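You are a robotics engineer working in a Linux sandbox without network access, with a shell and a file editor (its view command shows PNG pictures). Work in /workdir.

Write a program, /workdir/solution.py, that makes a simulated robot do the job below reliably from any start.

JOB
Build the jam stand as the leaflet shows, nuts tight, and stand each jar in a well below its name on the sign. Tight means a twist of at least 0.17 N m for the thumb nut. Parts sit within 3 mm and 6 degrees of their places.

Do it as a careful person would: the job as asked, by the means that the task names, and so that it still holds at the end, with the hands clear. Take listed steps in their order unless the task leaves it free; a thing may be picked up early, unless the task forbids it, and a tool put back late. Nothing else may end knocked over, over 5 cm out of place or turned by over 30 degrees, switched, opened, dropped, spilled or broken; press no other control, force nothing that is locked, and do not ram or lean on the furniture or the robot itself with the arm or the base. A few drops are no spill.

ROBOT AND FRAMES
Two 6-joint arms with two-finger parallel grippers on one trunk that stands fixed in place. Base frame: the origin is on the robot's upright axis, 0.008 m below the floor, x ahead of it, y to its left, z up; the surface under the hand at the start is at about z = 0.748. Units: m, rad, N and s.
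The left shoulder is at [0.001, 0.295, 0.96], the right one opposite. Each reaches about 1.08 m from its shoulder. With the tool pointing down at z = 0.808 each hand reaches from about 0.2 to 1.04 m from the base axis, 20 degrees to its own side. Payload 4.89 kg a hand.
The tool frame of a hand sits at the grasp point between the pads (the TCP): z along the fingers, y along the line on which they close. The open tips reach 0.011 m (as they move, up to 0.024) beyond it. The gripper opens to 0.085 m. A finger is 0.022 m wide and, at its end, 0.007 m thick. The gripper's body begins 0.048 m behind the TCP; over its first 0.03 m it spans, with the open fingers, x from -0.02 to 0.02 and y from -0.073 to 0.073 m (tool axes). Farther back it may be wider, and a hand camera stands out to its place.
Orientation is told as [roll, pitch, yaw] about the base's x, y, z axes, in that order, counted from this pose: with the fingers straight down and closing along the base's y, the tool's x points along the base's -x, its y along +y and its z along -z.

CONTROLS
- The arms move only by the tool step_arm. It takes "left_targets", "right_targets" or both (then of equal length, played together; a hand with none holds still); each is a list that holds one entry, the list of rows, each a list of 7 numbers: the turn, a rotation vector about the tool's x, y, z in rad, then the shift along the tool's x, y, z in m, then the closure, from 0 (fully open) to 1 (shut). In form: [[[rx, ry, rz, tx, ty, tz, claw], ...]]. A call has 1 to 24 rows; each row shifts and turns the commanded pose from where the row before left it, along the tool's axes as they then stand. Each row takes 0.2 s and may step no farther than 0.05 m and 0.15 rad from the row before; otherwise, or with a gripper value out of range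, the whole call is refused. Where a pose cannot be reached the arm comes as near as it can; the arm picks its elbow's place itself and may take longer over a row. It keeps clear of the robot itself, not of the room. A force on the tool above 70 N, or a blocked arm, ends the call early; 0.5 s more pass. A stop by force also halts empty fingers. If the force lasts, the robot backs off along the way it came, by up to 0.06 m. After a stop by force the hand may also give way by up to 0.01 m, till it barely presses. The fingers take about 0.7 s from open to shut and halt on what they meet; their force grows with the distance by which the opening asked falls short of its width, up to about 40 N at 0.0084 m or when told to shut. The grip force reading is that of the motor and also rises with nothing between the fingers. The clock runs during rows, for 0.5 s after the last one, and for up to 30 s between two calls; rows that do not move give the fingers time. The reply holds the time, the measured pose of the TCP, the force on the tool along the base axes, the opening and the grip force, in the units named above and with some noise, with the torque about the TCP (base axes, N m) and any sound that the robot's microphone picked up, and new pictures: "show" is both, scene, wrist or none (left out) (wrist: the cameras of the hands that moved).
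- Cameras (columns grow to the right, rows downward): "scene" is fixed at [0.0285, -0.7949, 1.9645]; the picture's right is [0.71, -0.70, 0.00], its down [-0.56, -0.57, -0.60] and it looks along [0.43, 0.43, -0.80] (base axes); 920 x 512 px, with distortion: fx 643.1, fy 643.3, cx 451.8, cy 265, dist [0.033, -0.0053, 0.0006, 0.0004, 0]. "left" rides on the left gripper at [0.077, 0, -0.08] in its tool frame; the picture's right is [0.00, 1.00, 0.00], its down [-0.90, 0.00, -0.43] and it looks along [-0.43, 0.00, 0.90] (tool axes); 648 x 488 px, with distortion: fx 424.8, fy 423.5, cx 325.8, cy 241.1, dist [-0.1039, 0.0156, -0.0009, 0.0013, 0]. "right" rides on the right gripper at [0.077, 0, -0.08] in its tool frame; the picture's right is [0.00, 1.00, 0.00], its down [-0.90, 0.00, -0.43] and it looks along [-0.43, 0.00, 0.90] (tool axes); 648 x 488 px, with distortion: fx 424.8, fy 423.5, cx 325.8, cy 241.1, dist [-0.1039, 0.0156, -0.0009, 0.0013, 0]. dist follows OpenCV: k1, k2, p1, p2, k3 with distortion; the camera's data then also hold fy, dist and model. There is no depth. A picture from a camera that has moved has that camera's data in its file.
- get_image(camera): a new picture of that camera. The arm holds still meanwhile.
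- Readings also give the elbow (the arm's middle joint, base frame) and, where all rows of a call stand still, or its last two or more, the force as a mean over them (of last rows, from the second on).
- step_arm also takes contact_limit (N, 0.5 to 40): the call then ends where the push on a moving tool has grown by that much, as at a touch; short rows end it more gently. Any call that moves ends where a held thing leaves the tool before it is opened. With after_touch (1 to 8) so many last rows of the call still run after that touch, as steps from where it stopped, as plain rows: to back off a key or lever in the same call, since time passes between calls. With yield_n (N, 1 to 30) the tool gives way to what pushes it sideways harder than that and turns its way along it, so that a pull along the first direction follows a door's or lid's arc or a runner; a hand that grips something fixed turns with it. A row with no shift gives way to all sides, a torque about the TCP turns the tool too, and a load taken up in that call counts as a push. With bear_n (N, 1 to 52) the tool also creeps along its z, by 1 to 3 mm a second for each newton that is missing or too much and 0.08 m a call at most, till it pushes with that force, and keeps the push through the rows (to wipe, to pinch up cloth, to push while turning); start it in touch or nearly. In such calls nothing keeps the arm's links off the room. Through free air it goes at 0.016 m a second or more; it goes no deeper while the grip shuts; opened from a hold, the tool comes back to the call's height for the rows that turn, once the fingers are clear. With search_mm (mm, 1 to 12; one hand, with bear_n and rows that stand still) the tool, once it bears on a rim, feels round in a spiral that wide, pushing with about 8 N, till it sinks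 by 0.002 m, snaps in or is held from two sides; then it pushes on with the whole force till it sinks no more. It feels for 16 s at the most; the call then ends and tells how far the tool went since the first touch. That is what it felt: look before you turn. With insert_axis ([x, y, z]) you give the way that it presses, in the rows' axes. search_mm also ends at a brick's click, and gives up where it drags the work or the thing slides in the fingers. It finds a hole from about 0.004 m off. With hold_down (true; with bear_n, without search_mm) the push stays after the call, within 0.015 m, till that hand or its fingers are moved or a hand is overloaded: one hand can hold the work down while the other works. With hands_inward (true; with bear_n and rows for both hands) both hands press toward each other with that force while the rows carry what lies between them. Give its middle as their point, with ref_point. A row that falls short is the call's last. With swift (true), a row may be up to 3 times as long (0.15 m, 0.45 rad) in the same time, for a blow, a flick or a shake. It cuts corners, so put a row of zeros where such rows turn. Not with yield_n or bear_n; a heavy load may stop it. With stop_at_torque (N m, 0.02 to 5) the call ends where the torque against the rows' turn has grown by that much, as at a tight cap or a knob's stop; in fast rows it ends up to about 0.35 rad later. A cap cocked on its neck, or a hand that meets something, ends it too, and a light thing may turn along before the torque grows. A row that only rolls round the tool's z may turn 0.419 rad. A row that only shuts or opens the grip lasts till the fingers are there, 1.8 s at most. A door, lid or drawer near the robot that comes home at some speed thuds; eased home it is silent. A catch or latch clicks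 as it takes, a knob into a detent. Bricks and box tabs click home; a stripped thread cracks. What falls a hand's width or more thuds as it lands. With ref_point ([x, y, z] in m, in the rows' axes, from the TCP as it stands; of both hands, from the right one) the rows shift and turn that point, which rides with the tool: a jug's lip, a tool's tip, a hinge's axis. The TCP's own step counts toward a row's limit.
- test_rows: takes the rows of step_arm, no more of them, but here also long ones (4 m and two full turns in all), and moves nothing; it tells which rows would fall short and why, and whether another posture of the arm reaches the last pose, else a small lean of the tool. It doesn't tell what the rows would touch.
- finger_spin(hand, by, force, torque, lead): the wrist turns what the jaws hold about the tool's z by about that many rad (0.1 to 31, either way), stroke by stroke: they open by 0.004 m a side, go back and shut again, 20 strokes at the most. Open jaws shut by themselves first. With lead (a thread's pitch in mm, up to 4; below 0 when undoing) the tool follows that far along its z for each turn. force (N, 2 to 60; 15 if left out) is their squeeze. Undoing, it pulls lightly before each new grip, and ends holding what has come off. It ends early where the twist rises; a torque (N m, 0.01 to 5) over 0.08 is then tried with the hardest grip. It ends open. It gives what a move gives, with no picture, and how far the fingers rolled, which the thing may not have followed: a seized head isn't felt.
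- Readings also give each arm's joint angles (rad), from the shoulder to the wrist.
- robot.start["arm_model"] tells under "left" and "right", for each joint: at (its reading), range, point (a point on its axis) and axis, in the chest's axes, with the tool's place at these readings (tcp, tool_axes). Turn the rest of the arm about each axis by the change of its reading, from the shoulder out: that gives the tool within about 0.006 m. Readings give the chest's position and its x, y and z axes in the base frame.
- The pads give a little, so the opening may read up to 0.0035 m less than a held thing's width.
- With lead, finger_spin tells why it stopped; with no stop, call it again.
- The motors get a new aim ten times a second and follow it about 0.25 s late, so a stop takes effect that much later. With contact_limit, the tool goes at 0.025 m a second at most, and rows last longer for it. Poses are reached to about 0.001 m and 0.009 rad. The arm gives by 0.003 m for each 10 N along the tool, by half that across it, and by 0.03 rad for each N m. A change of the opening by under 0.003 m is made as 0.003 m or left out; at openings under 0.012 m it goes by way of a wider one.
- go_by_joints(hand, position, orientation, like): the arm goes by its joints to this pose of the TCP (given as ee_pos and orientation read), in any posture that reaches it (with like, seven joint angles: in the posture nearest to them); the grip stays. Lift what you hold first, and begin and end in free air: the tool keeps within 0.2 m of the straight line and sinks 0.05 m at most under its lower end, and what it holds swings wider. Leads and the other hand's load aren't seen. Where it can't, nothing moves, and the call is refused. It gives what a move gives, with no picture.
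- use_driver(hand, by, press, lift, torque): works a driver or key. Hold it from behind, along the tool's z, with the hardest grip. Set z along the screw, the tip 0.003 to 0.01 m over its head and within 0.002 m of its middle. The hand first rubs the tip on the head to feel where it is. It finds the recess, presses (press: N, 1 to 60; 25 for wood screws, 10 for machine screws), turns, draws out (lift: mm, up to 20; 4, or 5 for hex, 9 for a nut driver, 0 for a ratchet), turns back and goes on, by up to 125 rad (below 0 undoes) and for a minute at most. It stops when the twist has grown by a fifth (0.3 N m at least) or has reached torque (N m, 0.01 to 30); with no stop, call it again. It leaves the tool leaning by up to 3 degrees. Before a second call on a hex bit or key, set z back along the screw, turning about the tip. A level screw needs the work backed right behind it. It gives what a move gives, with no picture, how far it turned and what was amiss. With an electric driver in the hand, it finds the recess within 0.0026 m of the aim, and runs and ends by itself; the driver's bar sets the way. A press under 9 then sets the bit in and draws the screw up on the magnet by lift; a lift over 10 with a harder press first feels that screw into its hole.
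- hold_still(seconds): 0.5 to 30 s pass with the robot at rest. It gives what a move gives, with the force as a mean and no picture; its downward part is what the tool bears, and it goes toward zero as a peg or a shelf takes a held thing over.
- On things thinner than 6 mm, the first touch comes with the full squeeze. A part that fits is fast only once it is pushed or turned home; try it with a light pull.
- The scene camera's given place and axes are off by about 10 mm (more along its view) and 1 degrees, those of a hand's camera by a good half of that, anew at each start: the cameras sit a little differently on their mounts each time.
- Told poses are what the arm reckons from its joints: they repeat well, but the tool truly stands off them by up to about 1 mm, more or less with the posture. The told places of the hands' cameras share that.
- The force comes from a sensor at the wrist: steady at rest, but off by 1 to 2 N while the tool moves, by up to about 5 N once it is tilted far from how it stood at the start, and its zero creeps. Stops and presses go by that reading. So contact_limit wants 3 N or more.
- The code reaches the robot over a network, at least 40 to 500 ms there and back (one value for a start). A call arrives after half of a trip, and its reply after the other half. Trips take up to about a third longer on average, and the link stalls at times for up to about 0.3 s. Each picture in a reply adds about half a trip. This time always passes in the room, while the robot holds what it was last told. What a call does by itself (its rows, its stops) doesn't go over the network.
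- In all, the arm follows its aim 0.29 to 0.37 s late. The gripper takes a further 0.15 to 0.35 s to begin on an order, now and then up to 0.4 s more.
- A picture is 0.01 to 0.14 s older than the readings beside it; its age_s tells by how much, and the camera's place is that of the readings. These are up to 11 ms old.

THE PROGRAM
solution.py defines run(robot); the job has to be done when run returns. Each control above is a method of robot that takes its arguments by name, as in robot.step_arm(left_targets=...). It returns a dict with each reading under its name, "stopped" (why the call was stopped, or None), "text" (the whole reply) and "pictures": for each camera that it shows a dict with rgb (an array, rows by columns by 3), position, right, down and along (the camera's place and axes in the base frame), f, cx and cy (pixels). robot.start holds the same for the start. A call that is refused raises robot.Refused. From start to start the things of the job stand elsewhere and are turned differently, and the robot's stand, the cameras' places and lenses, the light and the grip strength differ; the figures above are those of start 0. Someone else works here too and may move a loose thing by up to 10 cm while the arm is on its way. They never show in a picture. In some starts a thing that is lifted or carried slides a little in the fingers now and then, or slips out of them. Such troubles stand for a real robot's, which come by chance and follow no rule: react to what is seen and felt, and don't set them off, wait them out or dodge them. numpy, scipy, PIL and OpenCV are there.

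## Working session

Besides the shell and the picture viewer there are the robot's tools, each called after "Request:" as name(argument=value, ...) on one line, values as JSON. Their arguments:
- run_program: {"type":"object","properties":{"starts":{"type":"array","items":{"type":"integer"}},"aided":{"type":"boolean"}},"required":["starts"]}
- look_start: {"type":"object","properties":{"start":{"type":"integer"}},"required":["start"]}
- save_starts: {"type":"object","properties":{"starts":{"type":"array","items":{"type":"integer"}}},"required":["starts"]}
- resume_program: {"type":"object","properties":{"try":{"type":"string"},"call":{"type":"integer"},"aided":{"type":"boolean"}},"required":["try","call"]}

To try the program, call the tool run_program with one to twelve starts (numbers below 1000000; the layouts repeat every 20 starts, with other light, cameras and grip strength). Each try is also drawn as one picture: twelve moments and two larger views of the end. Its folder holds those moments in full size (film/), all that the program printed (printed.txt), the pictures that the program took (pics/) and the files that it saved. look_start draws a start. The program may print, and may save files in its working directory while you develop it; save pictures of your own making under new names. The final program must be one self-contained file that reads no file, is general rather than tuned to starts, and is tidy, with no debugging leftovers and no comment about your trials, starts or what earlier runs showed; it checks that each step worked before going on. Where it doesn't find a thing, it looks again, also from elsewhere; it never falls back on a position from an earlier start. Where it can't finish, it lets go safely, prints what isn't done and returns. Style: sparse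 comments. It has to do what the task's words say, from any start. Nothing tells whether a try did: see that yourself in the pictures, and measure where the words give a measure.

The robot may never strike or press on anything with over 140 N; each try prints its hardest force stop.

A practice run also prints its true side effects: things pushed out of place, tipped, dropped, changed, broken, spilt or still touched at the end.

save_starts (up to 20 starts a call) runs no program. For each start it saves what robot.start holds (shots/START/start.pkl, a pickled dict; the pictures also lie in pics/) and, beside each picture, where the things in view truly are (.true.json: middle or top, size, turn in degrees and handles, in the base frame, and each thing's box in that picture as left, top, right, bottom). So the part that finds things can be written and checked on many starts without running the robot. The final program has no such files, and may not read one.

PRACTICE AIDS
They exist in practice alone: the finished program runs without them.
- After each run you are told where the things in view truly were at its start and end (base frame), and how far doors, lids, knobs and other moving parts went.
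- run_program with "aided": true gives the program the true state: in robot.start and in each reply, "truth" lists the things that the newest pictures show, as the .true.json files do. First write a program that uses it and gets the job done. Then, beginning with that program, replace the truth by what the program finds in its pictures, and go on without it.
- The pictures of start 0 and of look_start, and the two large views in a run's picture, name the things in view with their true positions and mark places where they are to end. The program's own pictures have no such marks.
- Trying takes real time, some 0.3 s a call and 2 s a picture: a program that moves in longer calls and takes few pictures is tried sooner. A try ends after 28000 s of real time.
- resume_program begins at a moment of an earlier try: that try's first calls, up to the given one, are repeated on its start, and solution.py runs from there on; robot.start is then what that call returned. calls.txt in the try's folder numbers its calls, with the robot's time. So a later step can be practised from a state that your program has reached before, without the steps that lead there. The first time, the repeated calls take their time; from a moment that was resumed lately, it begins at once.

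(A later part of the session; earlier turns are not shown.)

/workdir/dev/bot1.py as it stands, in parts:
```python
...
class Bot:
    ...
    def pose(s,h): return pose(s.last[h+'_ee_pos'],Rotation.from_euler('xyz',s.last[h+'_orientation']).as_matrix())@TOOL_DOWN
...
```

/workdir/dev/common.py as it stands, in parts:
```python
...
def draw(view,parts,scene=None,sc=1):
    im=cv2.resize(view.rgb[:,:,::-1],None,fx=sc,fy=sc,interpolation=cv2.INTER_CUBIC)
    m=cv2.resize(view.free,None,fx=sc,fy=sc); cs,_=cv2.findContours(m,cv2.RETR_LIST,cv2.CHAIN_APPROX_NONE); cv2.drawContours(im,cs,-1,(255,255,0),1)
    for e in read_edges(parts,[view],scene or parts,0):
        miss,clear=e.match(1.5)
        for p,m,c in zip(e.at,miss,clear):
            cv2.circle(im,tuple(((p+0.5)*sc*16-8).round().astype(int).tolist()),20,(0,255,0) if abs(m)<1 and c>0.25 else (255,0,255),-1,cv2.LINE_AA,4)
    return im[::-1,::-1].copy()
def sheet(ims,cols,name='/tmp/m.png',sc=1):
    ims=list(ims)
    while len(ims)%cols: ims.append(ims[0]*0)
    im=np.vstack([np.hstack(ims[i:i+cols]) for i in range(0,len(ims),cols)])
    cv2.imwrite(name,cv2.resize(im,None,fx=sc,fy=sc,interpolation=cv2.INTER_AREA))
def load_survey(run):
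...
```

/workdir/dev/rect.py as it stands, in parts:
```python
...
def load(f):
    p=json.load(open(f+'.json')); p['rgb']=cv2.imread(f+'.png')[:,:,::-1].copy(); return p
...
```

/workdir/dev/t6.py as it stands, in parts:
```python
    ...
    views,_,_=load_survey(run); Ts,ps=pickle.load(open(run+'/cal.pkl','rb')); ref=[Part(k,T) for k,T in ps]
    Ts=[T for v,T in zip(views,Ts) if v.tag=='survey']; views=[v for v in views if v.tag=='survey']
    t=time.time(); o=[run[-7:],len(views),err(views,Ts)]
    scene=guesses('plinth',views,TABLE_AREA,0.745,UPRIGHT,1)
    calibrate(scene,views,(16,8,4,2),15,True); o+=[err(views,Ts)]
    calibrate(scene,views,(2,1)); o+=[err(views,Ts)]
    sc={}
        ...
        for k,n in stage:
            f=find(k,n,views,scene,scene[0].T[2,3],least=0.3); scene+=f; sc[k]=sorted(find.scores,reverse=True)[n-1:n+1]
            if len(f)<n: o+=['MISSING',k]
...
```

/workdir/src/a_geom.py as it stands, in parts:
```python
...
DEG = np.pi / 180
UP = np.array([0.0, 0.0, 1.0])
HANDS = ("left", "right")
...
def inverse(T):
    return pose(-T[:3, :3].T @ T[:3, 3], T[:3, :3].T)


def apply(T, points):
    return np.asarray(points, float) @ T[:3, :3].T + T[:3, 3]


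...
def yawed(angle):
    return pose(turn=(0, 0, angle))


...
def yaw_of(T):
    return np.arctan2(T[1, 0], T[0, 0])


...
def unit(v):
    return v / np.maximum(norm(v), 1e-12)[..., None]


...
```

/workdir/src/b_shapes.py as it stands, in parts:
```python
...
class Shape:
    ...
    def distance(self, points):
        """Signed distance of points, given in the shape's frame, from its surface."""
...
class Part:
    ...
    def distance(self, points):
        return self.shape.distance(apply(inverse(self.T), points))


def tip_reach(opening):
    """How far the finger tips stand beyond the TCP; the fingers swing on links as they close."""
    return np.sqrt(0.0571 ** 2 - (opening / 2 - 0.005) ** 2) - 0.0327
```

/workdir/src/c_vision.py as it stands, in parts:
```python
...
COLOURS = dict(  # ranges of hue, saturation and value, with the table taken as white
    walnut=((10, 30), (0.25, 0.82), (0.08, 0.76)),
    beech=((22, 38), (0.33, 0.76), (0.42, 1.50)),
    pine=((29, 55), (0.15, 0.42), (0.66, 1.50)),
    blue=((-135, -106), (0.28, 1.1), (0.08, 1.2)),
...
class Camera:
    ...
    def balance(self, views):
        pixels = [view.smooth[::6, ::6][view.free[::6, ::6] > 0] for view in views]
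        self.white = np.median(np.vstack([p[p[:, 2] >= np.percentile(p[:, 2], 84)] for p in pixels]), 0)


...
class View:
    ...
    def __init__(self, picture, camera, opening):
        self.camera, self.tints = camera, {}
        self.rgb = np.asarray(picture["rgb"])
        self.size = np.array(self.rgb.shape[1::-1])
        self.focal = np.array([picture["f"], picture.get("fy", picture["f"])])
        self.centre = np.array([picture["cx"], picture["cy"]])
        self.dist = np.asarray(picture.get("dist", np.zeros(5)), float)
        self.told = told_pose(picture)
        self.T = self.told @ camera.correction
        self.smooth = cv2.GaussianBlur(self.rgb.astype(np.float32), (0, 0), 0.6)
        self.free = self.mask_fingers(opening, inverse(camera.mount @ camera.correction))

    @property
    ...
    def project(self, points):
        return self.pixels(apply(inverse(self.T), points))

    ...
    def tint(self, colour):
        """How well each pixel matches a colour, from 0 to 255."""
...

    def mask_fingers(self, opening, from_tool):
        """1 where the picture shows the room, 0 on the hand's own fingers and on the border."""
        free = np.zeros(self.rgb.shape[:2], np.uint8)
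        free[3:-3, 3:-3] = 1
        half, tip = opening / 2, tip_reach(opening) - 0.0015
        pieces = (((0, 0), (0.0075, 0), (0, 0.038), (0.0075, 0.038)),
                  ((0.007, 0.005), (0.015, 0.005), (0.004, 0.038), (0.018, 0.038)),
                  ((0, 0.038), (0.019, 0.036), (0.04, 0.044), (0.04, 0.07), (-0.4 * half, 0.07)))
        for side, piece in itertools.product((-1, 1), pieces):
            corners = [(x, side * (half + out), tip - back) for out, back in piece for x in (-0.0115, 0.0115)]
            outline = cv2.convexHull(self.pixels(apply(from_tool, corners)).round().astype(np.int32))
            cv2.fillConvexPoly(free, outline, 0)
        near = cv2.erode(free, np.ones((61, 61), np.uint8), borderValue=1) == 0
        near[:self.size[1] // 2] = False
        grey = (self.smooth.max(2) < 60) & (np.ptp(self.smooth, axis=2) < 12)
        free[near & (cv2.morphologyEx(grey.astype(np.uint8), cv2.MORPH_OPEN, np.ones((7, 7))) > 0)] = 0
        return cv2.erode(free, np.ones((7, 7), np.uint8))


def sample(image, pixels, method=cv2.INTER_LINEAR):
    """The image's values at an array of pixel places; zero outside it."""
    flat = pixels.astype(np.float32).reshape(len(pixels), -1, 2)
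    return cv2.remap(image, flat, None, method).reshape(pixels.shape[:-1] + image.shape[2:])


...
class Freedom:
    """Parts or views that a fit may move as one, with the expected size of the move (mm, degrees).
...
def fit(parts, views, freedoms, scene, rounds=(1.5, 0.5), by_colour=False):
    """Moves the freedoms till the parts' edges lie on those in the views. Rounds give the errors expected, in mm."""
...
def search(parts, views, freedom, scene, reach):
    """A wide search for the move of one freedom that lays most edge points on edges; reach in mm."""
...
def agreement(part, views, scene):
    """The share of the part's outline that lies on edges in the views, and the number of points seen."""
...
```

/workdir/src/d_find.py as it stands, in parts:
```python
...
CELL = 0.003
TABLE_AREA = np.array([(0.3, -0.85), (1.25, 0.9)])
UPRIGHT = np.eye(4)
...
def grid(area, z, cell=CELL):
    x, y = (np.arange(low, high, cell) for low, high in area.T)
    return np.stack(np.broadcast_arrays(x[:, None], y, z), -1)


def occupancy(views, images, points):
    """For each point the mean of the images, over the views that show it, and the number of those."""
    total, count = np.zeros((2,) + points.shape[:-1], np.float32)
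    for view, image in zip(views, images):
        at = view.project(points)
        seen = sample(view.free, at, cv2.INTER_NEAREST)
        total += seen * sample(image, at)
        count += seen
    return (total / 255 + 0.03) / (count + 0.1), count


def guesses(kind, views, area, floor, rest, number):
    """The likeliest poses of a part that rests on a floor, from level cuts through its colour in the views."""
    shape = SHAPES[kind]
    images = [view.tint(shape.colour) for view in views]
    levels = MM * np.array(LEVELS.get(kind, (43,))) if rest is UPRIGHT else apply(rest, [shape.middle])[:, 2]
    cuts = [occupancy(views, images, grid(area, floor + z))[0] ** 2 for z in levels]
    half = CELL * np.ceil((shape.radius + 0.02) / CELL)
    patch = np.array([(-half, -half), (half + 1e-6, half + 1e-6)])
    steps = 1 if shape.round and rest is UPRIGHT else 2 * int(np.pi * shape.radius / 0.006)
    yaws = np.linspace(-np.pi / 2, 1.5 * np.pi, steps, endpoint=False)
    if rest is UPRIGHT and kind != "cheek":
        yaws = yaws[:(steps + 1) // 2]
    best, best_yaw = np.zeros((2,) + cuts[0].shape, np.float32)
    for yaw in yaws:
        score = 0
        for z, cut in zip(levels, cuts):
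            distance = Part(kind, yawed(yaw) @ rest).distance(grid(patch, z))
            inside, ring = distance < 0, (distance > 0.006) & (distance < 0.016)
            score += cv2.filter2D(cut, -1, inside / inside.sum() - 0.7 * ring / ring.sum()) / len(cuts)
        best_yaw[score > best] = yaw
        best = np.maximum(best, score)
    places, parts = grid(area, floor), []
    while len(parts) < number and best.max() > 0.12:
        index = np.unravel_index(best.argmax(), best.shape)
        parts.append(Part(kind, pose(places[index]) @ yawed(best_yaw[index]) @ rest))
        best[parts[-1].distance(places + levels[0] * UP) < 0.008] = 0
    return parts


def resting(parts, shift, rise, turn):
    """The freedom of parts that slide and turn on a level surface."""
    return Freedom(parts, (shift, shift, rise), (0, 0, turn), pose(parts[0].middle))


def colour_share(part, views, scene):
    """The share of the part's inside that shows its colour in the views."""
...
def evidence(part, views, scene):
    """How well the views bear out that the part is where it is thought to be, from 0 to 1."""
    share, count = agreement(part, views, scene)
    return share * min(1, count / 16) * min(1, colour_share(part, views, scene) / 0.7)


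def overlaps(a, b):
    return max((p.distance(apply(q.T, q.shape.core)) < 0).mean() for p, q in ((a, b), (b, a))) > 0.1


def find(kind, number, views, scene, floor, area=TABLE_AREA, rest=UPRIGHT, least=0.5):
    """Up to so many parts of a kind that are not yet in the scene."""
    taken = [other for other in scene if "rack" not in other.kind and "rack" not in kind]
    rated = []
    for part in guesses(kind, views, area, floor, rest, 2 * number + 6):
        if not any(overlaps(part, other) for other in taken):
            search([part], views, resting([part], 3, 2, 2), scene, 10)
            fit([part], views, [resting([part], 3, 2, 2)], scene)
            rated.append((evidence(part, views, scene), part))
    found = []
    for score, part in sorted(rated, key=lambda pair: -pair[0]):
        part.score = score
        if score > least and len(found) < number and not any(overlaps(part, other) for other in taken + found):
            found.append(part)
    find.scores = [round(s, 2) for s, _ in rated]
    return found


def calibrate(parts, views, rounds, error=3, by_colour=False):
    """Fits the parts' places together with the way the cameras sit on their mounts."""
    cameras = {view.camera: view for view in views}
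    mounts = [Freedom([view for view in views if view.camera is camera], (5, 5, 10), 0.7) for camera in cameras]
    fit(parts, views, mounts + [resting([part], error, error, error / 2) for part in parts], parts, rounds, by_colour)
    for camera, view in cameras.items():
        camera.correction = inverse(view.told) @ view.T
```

View /tmp/m.png

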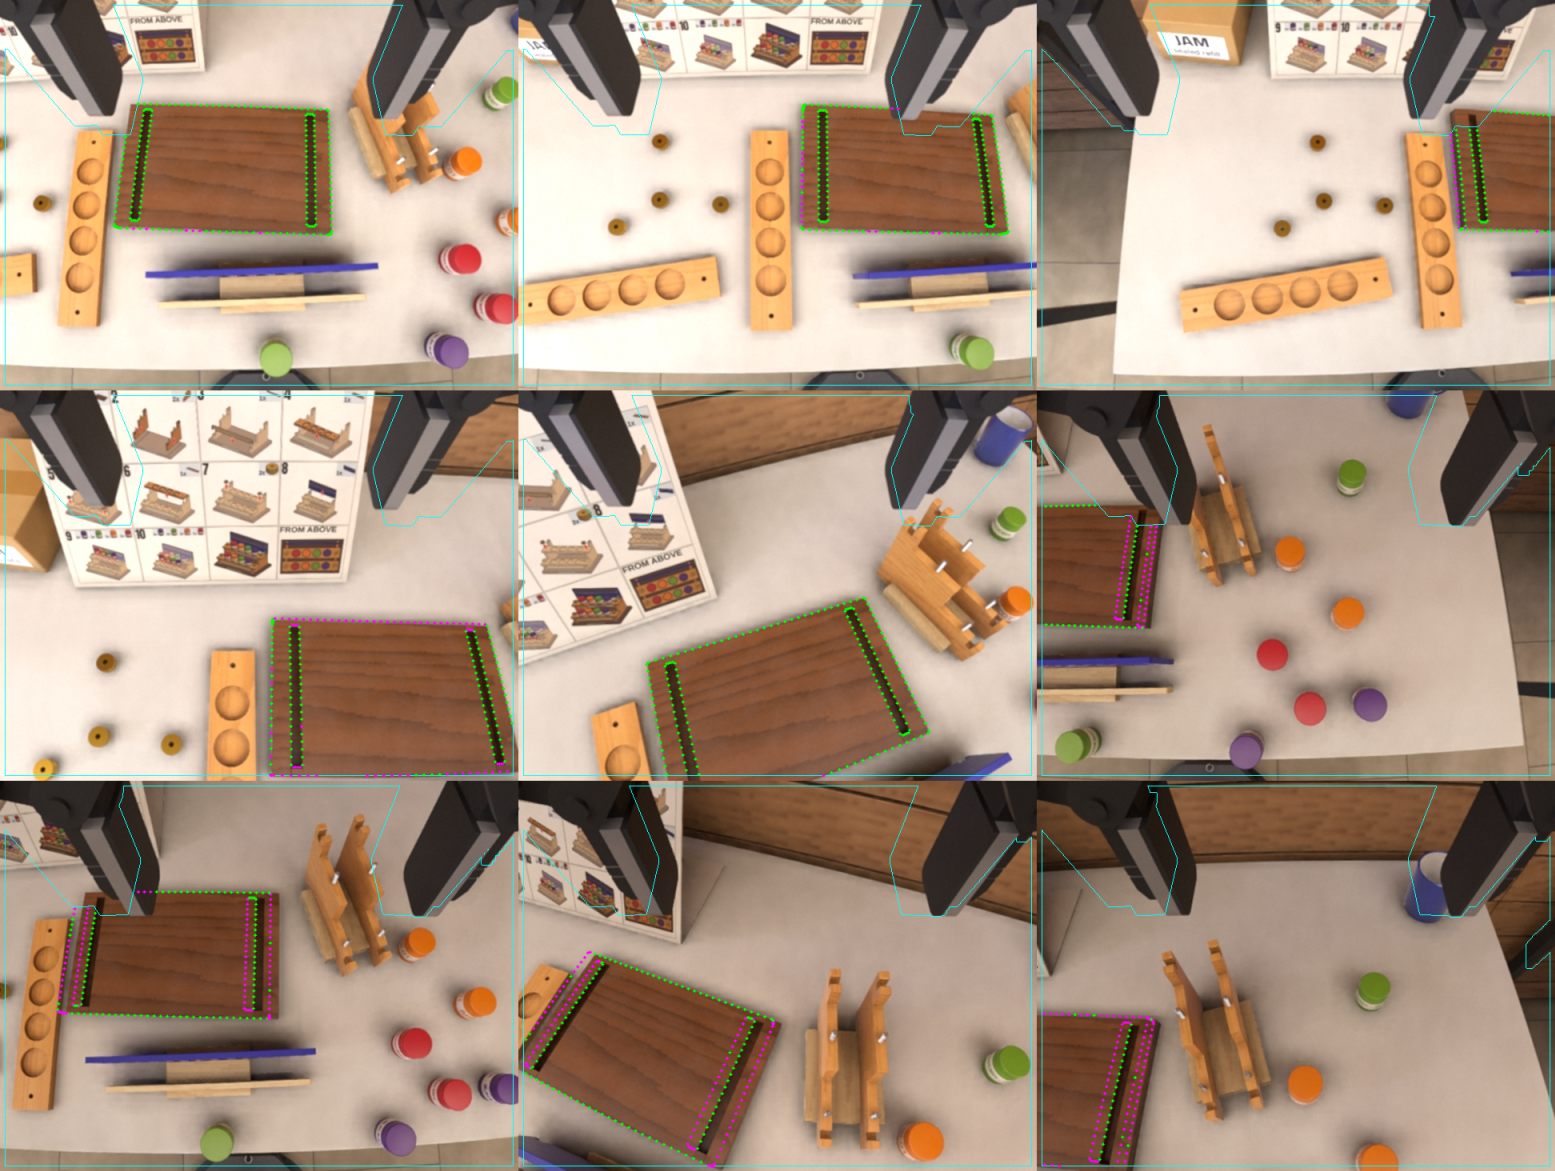

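```bash
cd /workdir && python - <<'E'
s=open('src/c_vision.py').read()
s=s.replace('''        self.white = np.median(np.vstack([p[p[:, 2] >= np.percentile(p[:, 2], 84)] for p in pixels]), 0)
''','''        table = np.vstack([p[p[:, 2] >= np.percentile(p[:, 2], 75)] for p in pixels])
        unclipped = table[table.max(1) <= max(248, np.percentile(table.max(1), 10))]
        self.white = np.median(unclipped / unclipped[:, 2:], 0) * np.percentile(table[:, 2], 68)
''')
open('src/c_vision.py','w').write(s)
s=open('dev/t6.py').read()
s=s.replace('''    calibrate(scene,views,(2,1)); o+=''','''    for _ in range(2):
        for h in HANDS:
            vs=[v for v in views if v.hand==h]; search(scene,vs,Freedom(vs,4,(0.4,0.4,0.3)),scene,18)
        calibrate(scene,views,(2,1))
    o+=''').replace("f=find(k,n,views,scene,scene[0].T[2,3],","f=find(k,n,views,scene,scene[0].T[2,3]+(0.003 if k in('cheek','sign','rail') else 0),")
open('dev/t6.py','w').write(s)
E
(python dev/t6.py runs/008_start{24,17,13,1,9,10,14} > /tmp/a.txt 2>&1 &  python dev/t6.py runs/008_start{19,22,26} runs/005_start* >/tmp/b.txt 2>&1; wait); cat /tmp/a.txt /tmp/b.txt
```

```text
start24 12 7.9 4.2 2.2 1.5 1.4 t 30 worst 3.1 strawberry shelf 0.94/0.43 straw 0.92/0.07 goose 0.94/0.11 black 0.96 cheek 0.82/0.62 sign 0.92/0.27 rail 0.9/0.5 apric 0.95/0.56 nut 0.99/0.22
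start17 12 11.9 8.4 2.8 2.3 2.2 t 26 worst 65.6 rail shelf 0.98/0.32 straw 0.94 goose 0.87/0.13 black 0.92 cheek 0.45/0.44 sign 0.98/0.37 rail 0.54/0.43 apric 0.97/0.18 nut 0.96/0.28
start13 12 18.5 5.9 1.9 1.6 1.5 t 30 worst 8.4 rail shelf 0.97/0.44 straw 0.96 goose 0.94 black 0.94 cheek 0.88/0.58 sign 0.92/0.42 rail 0.78/0.47 apric 0.95/0.24 nut 0.94/0.31
_start1 12 12.6 6.2 2.2 1.3 1.3 t 30 worst 1.2 apricot shelf 0.94/0.39 straw 0.9/0.24 goose 0.93/0.24 black 0.95 cheek 0.89/0.61 sign 0.92/0.19 rail 0.9/0.44 apric 0.97/0.4 nut 0.9
_start9 12 11.7 7.1 2.7 2.1 1.8 t 30 worst 4.9 blackberry shelf 0.95/0.4 straw 0.92 goose 0.91 black 0.81 cheek 0.85/0.48 sign 0.75/0.26 rail 0.92/0.55 apric 0.96/0.39 nut 0.97
start10 12 9.2 5.7 1.5 1.5 1.3 t 27 worst 1.4 sign shelf 0.96/0.44 straw 0.96 goose 0.94 black 0.97 cheek 0.87/0.38 sign 0.92/0.39 rail 0.9/0.57 apric 0.94/0.28 nut 0.98/0.98
start14 12 10.4 4.8 1.9 1.4 1.2 t 28 worst 2.1 sign shelf 0.96/0.58 straw 0.94/0.15 goose 0.93/0.2 black 0.97 cheek 0.89/0.52 sign 0.67/0.25 rail 0.96/0.5 apric 0.86/0.64 nut 0.97/0.19
start19 12 14.3 5.8 1.8 1.4 1.3 t 28 worst 1.3 nut shelf 0.96/0.35 straw 0.98 goose 0.97 black 0.95 cheek 0.89/0.63 sign 0.97/0.21 rail 0.92/0.54 apric 0.95/0.36 nut 0.96/0.31
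start22 12 7.7 4.6 2.1 1.5 1.2 t 29 worst 1.2 cheek shelf 0.97/0.41 straw 0.91/0.03 goose 0.93/0.18 black 0.96/0.18 cheek 0.89/0.61 sign 0.82/0.28 rail 0.92/0.41 apric 0.96/0.53 nut 0.95/0.32
start26 12 6.4 5.9 1.9 1.4 1.5 t 27 worst 782.7 rail shelf 0.97/0.43 straw 0.92 goose 0.93/0.1 black 0.95 cheek 0.85/0.36 sign 0.81/0.29 rail 0.73/0.21 apric 0.89/0.28 nut 0.83/0.17
_start0 12 7.8 6.6 2.9 2.2 1.8 t 27 worst 4.3 rail shelf 0.97/0.45 straw 0.97 goose 0.96 black 0.98 cheek 0.89/0.62 sign 0.92/0.44 rail 0.74/0.33 apric 0.89/0.64 nut 0.97/0.19
_start2 12 7.8 9.1 3.6 2.7 2.3 t 31 worst 5.0 apricot shelf 0.94/0.52 straw 0.93 goose 0.93/0.06 black 0.9 cheek 0.9/0.56 sign 0.84/0.26 rail 0.86/0.38 apric 0.96/0.35 nut 0.99
_start4 12 20.8 10.4 3.0 1.9 1.6 t 26 worst 3.5 strawberry shelf 0.96/0.62 straw 0.97/0.26 goose 0.97/0.06 black 0.96 cheek 0.83/0.55 sign 0.95/0.35 rail 0.88/0.4 apric 0.91/0.58 nut 0.94/0.24
_start6 12 13.1 7.1 1.7 1.0 1.1 t 29 worst 1.4 apricot shelf 0.95/0.49 straw 0.94 goose 0.95 black 0.9 cheek 0.83/0.47 sign 0.66/0.25 rail 0.89/0.44 apric 0.95/0.27 nut 0.92/0.26
```

```bash
cd /workdir && python - <<'E'
s=open('dev/t6.py').read()
s=s.replace("    Ts=[T for v,T in zip(views,Ts) if v.tag=='survey']; views=[v for v in views if v.tag=='survey']\n","")
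open('dev/t6.py','w').write(s)
E
(python dev/t6.py runs/008_start{17,13,9} > /tmp/a.txt 2>&1 &  python dev/t6.py runs/008_start{24,26,14}  >/tmp/b.txt 2>&1; wait); cat /tmp/a.txt /tmp/b.txt
cat > dev/t5.py <<'E'
exec(open('dev/common.py').read())
ims=[]
for run in sys.argv[2:]:
    views,_,_=load_survey(run); Ts,ps=pickle.load(open(run+'/found.pkl','rb')); scene=[Part(k,T) for k,T in ps]
    for v,T in zip(views,Ts): v.T=T
    ims+=[draw(views[i],scene) for i in eval(sys.argv[1])]
sheet(ims,3,sc=0.8)
E
python dev/t5.py 0,5,18 runs/008_start{17,26}
```

```text
start17 20 12.1 4.7 1.6 1.5 1.4 t 35 worst 819.6 rail shelf 0.95/0.36 straw 0.91 goose 0.84 black 0.94 cheek 0.45/0.43 sign 0.89/0.36 rail 0.59/0.45 apric 0.96/0.16 nut 0.93/0.3
start13 20 18.5 2.1 1.5 1.3 1.2 t 34 worst 1.4 blackberry shelf 0.94/0.38 straw 0.93 goose 0.89/0.09 black 0.93 cheek 0.84/0.53 sign 0.91/0.38 rail 0.84/0.35 apric 0.94/0.23 nut 0.89
_start9 20 11.7 5.3 1.0 1.1 1.0 t 36 worst 1.0 blackberry shelf 0.95/0.45 straw 0.89 goose 0.9/0.04 black 0.68 cheek 0.82/0.47 sign 0.79/0.29 rail 0.91/0.45 apric 0.96/0.3 nut 0.96
start24 20 8.0 2.7 1.2 1.0 1.0 t 35 worst 0.7 strawberry shelf 0.9/0.45 straw 0.94/0.34 goose 0.88/0.01 black 0.91 cheek 0.78/0.49 sign 0.88/0.17 rail 0.87/0.37 apric 0.97/0.58 nut 0.96/0.2
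start26 20 6.4 2.2 1.1 1.3 MISSING rail 1.3 t 36 worst 1000.0 rail shelf 0.95/0.45 straw 0.92 goose 0.94 black 0.95/0.38 cheek 0.8/0.49 sign 0.79/0.33 rail 0.22/0.22 apric 0.92/0.28 nut 0.82
start14 20 10.4 2.3 0.9 0.9 0.9 t 34 worst 0.7 strawberry shelf 0.95/0.57 straw 0.92 goose 0.87/0.09 black 0.97 cheek 0.87/0.53 sign 0.75/0.27 rail 0.94/0.48 apric 0.87/0.58 nut 0.96/0.07
```

View /tmp/m.png

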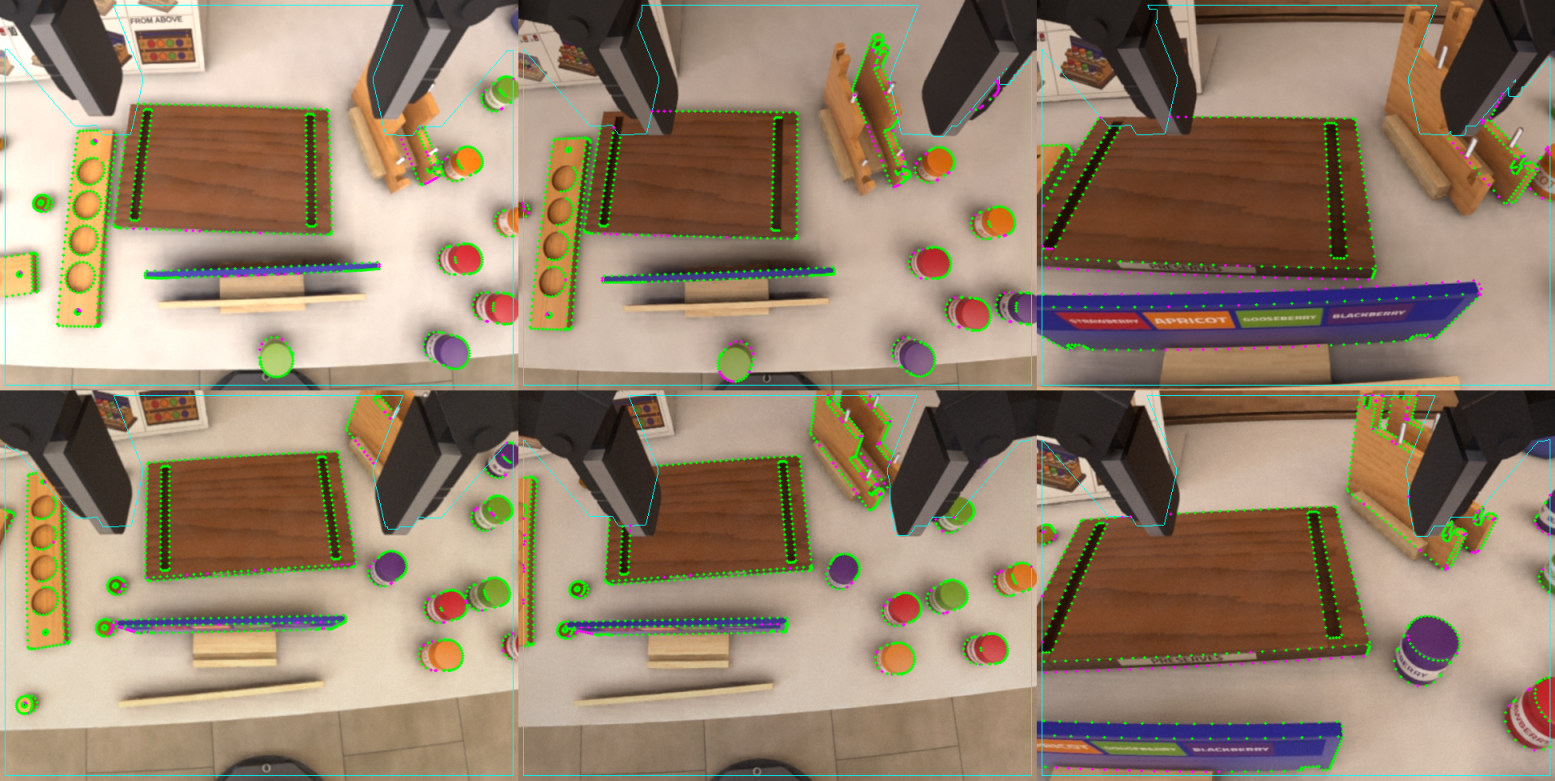

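```bash
cd /workdir && cat > dev/t7.py <<'E'
exec(open('dev/common.py').read())
ims=[]
for run in sys.argv[1:]:
    views,_,_=load_survey(run); Ts,ps=pickle.load(open(run+'/found.pkl','rb')); scene=[Part(k,T) for k,T in ps]
    ref=[Part(k,T) for k,T in pickle.load(open(run+'/cal.pkl','rb'))[1]]
    for v,T in zip(views,Ts): v.T=T
    z=scene[0].T[2,3]
    for c,h in(('pine',0.026),('beech',0.048),('beech',0.13)):
        ims.append((255*occupancy(views,[v.tint(c) for v in views],grid(TABLE_AREA,z+h))[0]**2).astype('u1')[::-1,::-1])
    r=[p for p in ref if p.kind=='rail'][0]
    for v in views:
        at=v.project(apply(r.T,r.shape.core)); ok=sample(v.free,at,0)>0
        if ok.sum()>30: print(np.median(sample(v.hsv(),at)[ok],0),end='')
    print(evidence(r,views,scene))
sheet(ims,3,sc=0.9)
E
python dev/t7.py runs/008_start{17,26}
```

```text
[59.22  0.17  0.95][50.94  0.2   0.95][43.39  0.22  1.06][43.    0.22  1.07][-113.41    0.55    0.29][39.32  0.22  0.84][-111.79    0.5     0.3 ][40.41  0.2   1.02][32.06  0.23  0.67]0.8861911987860395
[51.    0.18  1.02][52.77  0.17  1.  ][58.99  0.14  0.97][50.23  0.18  1.03][58.06  0.15  0.97][28.98  0.4   0.63][26.75  0.41  0.58][28.22  0.39  0.58]0.5687031569384511
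```

View /tmp/m.png

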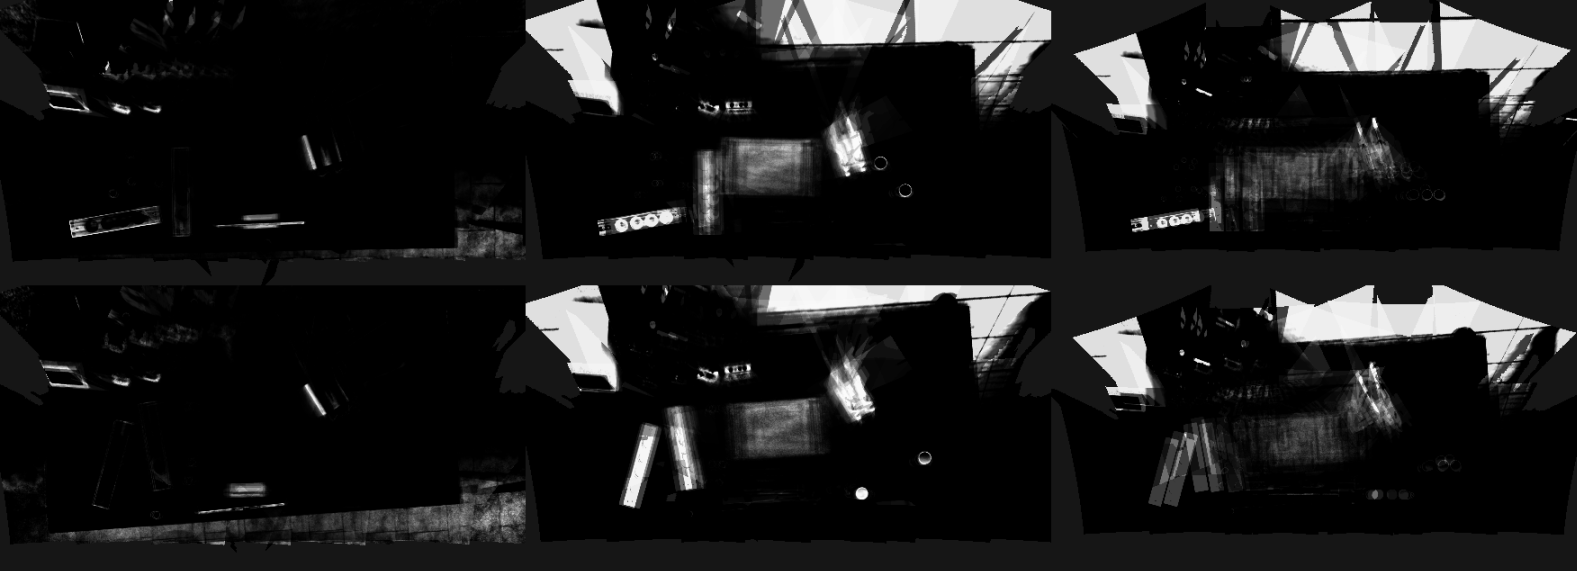

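```bash
cd /workdir && python - <<'E'
s=open('src/c_vision.py').read()
s=s.replace("pine=((29, 55), (0.15, 0.42), (0.66, 1.50))","pine=((27, 78), (0.115, 0.46), (0.58, 1.50))")
s=s.replace("    walnut=((10","    table=((-190, 190), (-1, 0.11), (0.55, 1.6)),\n    walnut=((10")
s=s.replace('''        self.camera, self.tints = camera, {}
''','''        self.camera, self.opening, self.tints = camera, opening, {}
''')
s=s.replace('''        self.free = self.mask_fingers(opening, inverse(camera.mount @ camera.correction))
''','''        self.free = self.mask_fingers()
''')
s=s.replace('''def mask_fingers(self, opening, from_tool):''','''def mask_fingers(self):''')
s=s.replace('''        half, tip = opening / 2, tip_reach(opening) - 0.0015
''','''        from_tool = inverse(self.camera.mount @ self.camera.correction)
        half, tip = self.opening / 2, tip_reach(self.opening) - 0.0015
''')
open('src/c_vision.py','w').write(s)
s=open('src/d_find.py').read()
s=s.replace("def guesses(kind, views, area, floor, rest, number):","def guesses(kind, views, region, floor, rest):")
s=s.replace('''    shape = SHAPES[kind]
    images''','''    shape, area = SHAPES[kind], np.array([region.min(0), region.max(0)])
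    area = area + shape.radius * np.array([[-1], [1]])
    images''')
s=s.replace('''    places, parts = grid(area, floor), []
    while len(parts) < number and best.max() > 0.12:
        index = np.unravel_index(best.argmax(), best.shape)
        parts.append(Part(kind, pose(places[index]) @ yawed(best_yaw[index]) @ rest))
        best[parts[-1].distance(places + levels[0] * UP) < 0.008] = 0
    return parts
''','''    places = grid(area, floor)
    best[depth_in(region, places) < 0] = 0
    while best.max() > 0.08:
        index = np.unravel_index(best.argmax(), best.shape)
        T = pose(places[index]) @ yawed(best_yaw[index])
        yield Part(kind, T @ rest)
        best[(np.abs(apply(inverse(T), places)) < 0.008 + 0.2 * shape.high).all(-1)] = 0
''')
s=s.replace('''def occupancy(''','''def depth_in(region, points):
    """How far points lie inside a convex outline that runs anticlockwise."""
    inward = unit(np.roll(region, -1, 0) - region)[:, ::-1] * (-1, 1)
    return (points[..., :2] @ inward.T - (region * inward).sum(1)).min(-1)


def occupancy(''')
s=s.replace("TABLE_AREA = np.array([(0.3, -0.85), (1.25, 0.9)])","WORKSPACE = np.array([(0.25, -0.9), (1.3, -0.9), (1.3, 0.95), (0.25, 0.95)])")
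a=s.index('def find('); b=s.index('def calibrate')
s=s[:a]+'''def find(kind, number, views, scene, region, floor, rest=UPRIGHT, tries=30):
    """Up to so many parts of a kind that are not yet in the scene."""
    scene, found, fair = [other for other in scene if "rack" not in other.kind], [], []
    find.scores = []

    def vacant(part):
        return len(found) < number and not any(overlaps(part, other) for other in scene + found)

    for part in itertools.islice(guesses(kind, views, region, floor, rest), tries):
        if vacant(part):
            search([part], views, resting([part], 3, 2, 2), scene + found, 10)
            fit([part], views, [resting([part], 3, 2, 2)], scene + found)
            score = evidence(part, views, scene + found)
            find.scores.append(round(score, 2))
            if score > 0.5 and vacant(part):
                (found if score > 0.75 else fair).append(part)
    for part in sorted(fair, key=lambda part: -evidence(part, views, scene + found)):
        if vacant(part):
            found.append(part)
    return found


def table_outline(views, floor):
    places = grid(WORKSPACE[::2], floor, 0.01)
    bare = occupancy(views, [view.tint("table") for view in views], places)[0] > 0.7
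    labels = ndimage.label(ndimage.binary_opening(bare, iterations=2))[0]
    sizes = np.bincount(labels.ravel())
    large = (labels > 0) & (sizes[labels] > 0.1 * sizes[1:].max())
    return cv2.convexHull(places[large][:, :2].astype(np.float32))[:, 0].astype(float)


'''+s[b:]
open('src/d_find.py','w').write(s)
s=open('dev/t6.py').read()
s=s.replace("scene=guesses('plinth',views,TABLE_AREA,0.745,UPRIGHT,1)","scene=[next(guesses('plinth',views,WORKSPACE,0.745,UPRIGHT))]")
s=s.replace("    sc={}\n","    sc={}\n    for v in views: v.free=v.mask_fingers()\n    tab=table_outline(views,scene[0].T[2,3])\n")
s=s.replace("scene,scene[0].T[2,3]+","scene,tab,scene[0].T[2,3]+").replace(",least=0.3","").replace("[n-1:n+1]","[n-1:n+1]+([len(find.scores)] if len(find.scores)>n else [])")
open('dev/t6.py','w').write(s)
E
(python dev/t6.py runs/008_start{24,17,13,1,9,10,14} > /tmp/a.txt 2>&1 &  python dev/t6.py runs/008_start{19,22,26} runs/005_start* >/tmp/b.txt 2>&1; wait); cat /tmp/a.txt /tmp/b.txt
```

```text
start24 20 8.0 2.7 1.2 1.1 1.0 t 31 worst 0.6 rail shelf 0.9 straw 0.94 goose 0.86 black 0.92 cheek 0.79 sign 0.89 rail 0.87 apric 0.96 nut 0.95
start17 20 12.1 4.7 1.6 1.3 1.3 t 28 worst 0.7 gooseberry shelf 0.92 straw 0.94 goose 0.9 black 0.92 cheek 0.84 sign 0.9 rail 0.87 apric 0.96 nut 0.93
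start13 20 18.5 2.1 1.5 1.3 1.2 t 30 worst 1.3 blackberry shelf 0.96 straw 0.95 goose 0.88 black 0.92 cheek 0.84 sign 0.92 rail 0.84 apric 0.94 nut 0.94
_start1 20 12.6 3.2 1.1 1.1 1.2 t 29 worst 0.9 gooseberry shelf 0.94 straw 0.94 goose 0.86 black 0.96 cheek 0.86 sign 0.89 rail 0.91 apric 0.97 nut 0.97
_start9 20 11.7 5.4 1.0 1.1 1.0 t 31 worst 1.0 strawberry shelf 0.95 straw 0.93 goose 0.91 black 0.71/0.7/9 cheek 0.85 sign 0.78 rail 0.91 apric 0.95 nut 0.96
start10 20 9.2 4.8 1.0 1.2 1.2 t 29 worst 0.6 nut shelf 0.96 straw 0.95 goose 0.95 black 0.96 cheek 0.84 sign 0.86 rail 0.91 apric 0.96 nut 0.98
start14 20 10.4 2.3 0.9 0.9 0.9 t 34 worst 0.7 strawberry shelf 0.95 straw 0.95 goose 0.89 black 0.95 cheek 0.88 sign 0.75/0.43/30 rail 0.94 apric 0.97 nut 0.96
start19 20 14.3 1.7 1.0 1.0 0.8 t 29 worst 0.8 apricot shelf 0.96 straw 0.95 goose 0.93 black 0.91 cheek 0.86 sign 0.79 rail 0.92 apric 0.96 nut 0.96
start22 20 7.7 3.4 1.3 1.1 1.0 t 29 worst 1.6 apricot shelf 0.95 straw 0.91 goose 0.95 black 0.96 cheek 0.85 sign 0.79 rail 0.9 apric 0.95 nut 0.93
start26 20 6.4 2.2 1.1 1.2 1.2 t 33 worst 774.5 rail shelf 0.95 straw 0.95 goose 0.96 black 0.96 cheek 0.81 sign 0.8 rail 0.6/0.51/30 apric 0.92 nut 0.83
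_start0 22 7.8 2.8 1.2 1.1 1.0 t 29 worst 1.0 apricot shelf 0.97 straw 0.86 goose 0.95 black 0.95 cheek 0.88 sign 0.9 rail 0.8 apric 0.98 nut 0.97
_start2 22 8.7 5.0 1.9 1.2 1.1 t 39 worst 0.6 strawberry shelf 0.91 straw 0.93 goose 0.82 black 0.93 cheek 0.86 sign 0.75/0.74/29 rail 0.86 apric 0.95 nut 0.97
_start4 22 20.8 2.9 1.1 1.0 0.8 t 30 worst 0.5 strawberry shelf 0.94 straw 0.96 goose 0.93 black 0.94 cheek 0.86 sign 0.83 rail 0.88 apric 0.96 nut 0.94
_start6 22 13.1 3.7 1.2 1.1 1.0 t 37 worst 0.7 blackberry shelf 0.98 straw 0.95 goose 0.91 black 0.93 cheek 0.8 sign 0.72/0.39/30 rail 0.89 apric 0.95 nut 0.98
```

```bash
cd /workdir && cat > dev/t7.py <<'E'
exec(open('dev/common.py').read())
ims=[]
for run in sys.argv[1:]:
    views,_,_=load_survey(run); Ts,ps=pickle.load(open(run+'/found.pkl','rb')); scene=[Part(k,T) for k,T in ps]
    ref=[Part(k,T) for k,T in pickle.load(open(run+'/cal.pkl','rb'))[1]]
    for v,T in zip(views,Ts): v.T=T
    r=[p for p in ref if p.kind=='rail'][0]; print(r.T[:3,3],yaw_of(r.T)/DEG,[p.T[:3,3] for p in scene if p.kind=='rail'])
    tab=table_outline(views,scene[0].T[2,3]); print(tab.tolist(),depth_in(tab,r.middle))
    for g in itertools.islice(guesses('rail',views,tab,scene[0].T[2,3]+.003,UPRIGHT),4): print(g.T[:3,3],yaw_of(g.T)/DEG)
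    print(evidence(r,views,scene))
    for v in views:
        a=agreement(r,[v],scene)
        if a[1]: print('%.2f %d %.2f'%(*a,colour_share(r,[v],scene)),end=' | '); ims.append(draw(v,[r]+[p for p in scene if p.kind=='rail'],scene))
sheet(ims,4,sc=0.6)
E
python dev/t7.py runs/008_start26 | cut -c1-400
```

```text
[0.5  0.1  0.74] 95.96960553917619 [array([0.92, 0.75, 0.74])]
[[1.2200000286102295, -0.3499999940395355], [1.2000000476837158, -0.10999999940395355], [1.1799999475479126, 0.019999999552965164], [0.9200000166893005, 0.7200000286102295], [0.8899999856948853, 0.7599999904632568], [0.8700000047683716, 0.7799999713897705], [0.46000000834465027, 0.75], [0.4399999976158142, 0.7400000095367432], [0.41999998688697815, 0.7200000286102295], [0.41999998688697815, 0.7099
[0.51 0.09 0.74] -85.1999982727925
[0.5  0.14 0.74] -85.1999982727925
[0.51 0.05 0.74] -85.1999982727925
[0.5  0.18 0.74] -85.1999982727925
0.8846846846846846
0.99 96 0.98 | 0.72 96 0.96 | 1.00 44 0.82 | 0.78 41 0.98 | 0.98 96 0.91 | 0.89 44 0.67 | 0.90 48 0.41 | 0.50 4 0.25 | 0.74 31 0.45 | 0.90 30 0.62 | 0.92 25 0.25 | 
```

View /tmp/m.png

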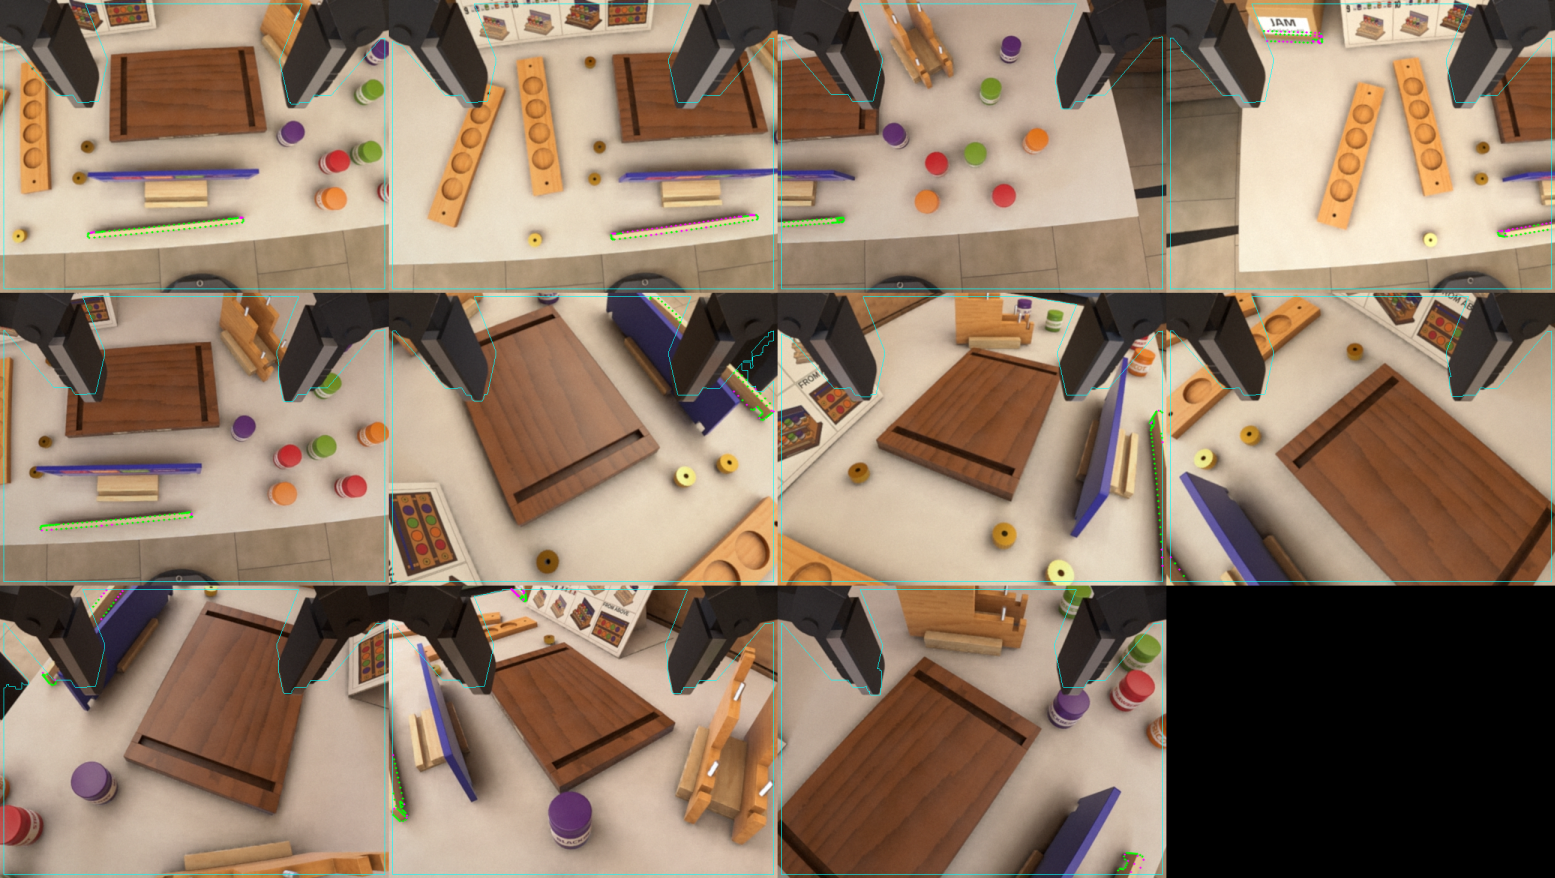

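```bash
cd /workdir && python - <<'E'
s=open('src/d_find.py').read()
s=s.replace('''            search([part], views, resting([part], 3, 2, 2), scene + found, 10)
            fit([part], views, [resting([part], 3, 2, 2)], scene + found)
            score = evidence(part, views, scene + found)
''','''            score = settle(part, views, scene + found) * min(1, coverage(part, views) / 0.7)
''')
s=s.replace('''def overlaps(''','''def coverage(part, views):
    points = apply(part.T, part.shape.core)
    return np.max([sample(view.free, view.project(points), cv2.INTER_NEAREST) for view in views], 0).mean()


def settle(part, views, scene, rise=2):
    """Lays a resting part, known to within a few mm, on its edges in the views, and returns the evidence for it."""
    start, results = part.T, []
    for by_colour in (False, True):
        part.T = start
        if by_colour:
            fit([part], views, [resting([part], 8, rise, 4)], scene, (8, 4, 2), by_colour)
        search([part], views, resting([part], 3, rise, 1.5), scene, 10)
        fit([part], views, [resting([part], 3, rise, 2)], scene)
        results.append((evidence(part, views, scene), part.T))
        if results[-1][0] > 0.8:
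            break
    score, part.T = max(results, key=lambda result: result[0])
    return score


def overlaps(''')
s=s.replace("score > 0.75 else","score > 0.7 else")
open('src/d_find.py','w').write(s)
E
(python dev/t6.py runs/008_start{9,14} > /tmp/a.txt 2>&1 &  python dev/t6.py runs/008_start26 runs/005_start6 >/tmp/b.txt 2>&1; wait); cat /tmp/a.txt /tmp/b.txt; python dev/t5.py 14,18,13 runs/008_start{9,14}
```

```text
_start9 20 11.7 5.4 1.0 1.1 1.0 t 30 worst 1.0 strawberry shelf 0.95 straw 0.93 goose 0.91 black 0.71/0.69/3 cheek 0.85 sign 0.78 rail 0.91 apric 0.96 nut 0.96
start14 20 10.4 2.3 0.9 0.9 0.9 t 29 worst 0.7 strawberry shelf 0.95 straw 0.94 goose 0.89 black 0.95 cheek 0.88 sign 0.75 rail 0.94 apric 0.97 nut 0.96
start26 20 6.4 2.2 1.1 1.3 1.3 t 31 worst 0.9 shelf shelf 0.95 straw 0.95 goose 0.96 black 0.95 cheek 0.81 sign 0.8 rail 0.85 apric 0.91 nut 0.83
_start6 22 13.1 3.7 1.2 1.1 1.0 t 31 worst 0.7 blackberry shelf 0.98 straw 0.95 goose 0.92 black 0.93 cheek 0.8 sign 0.72 rail 0.89 apric 0.95 nut 0.98
```

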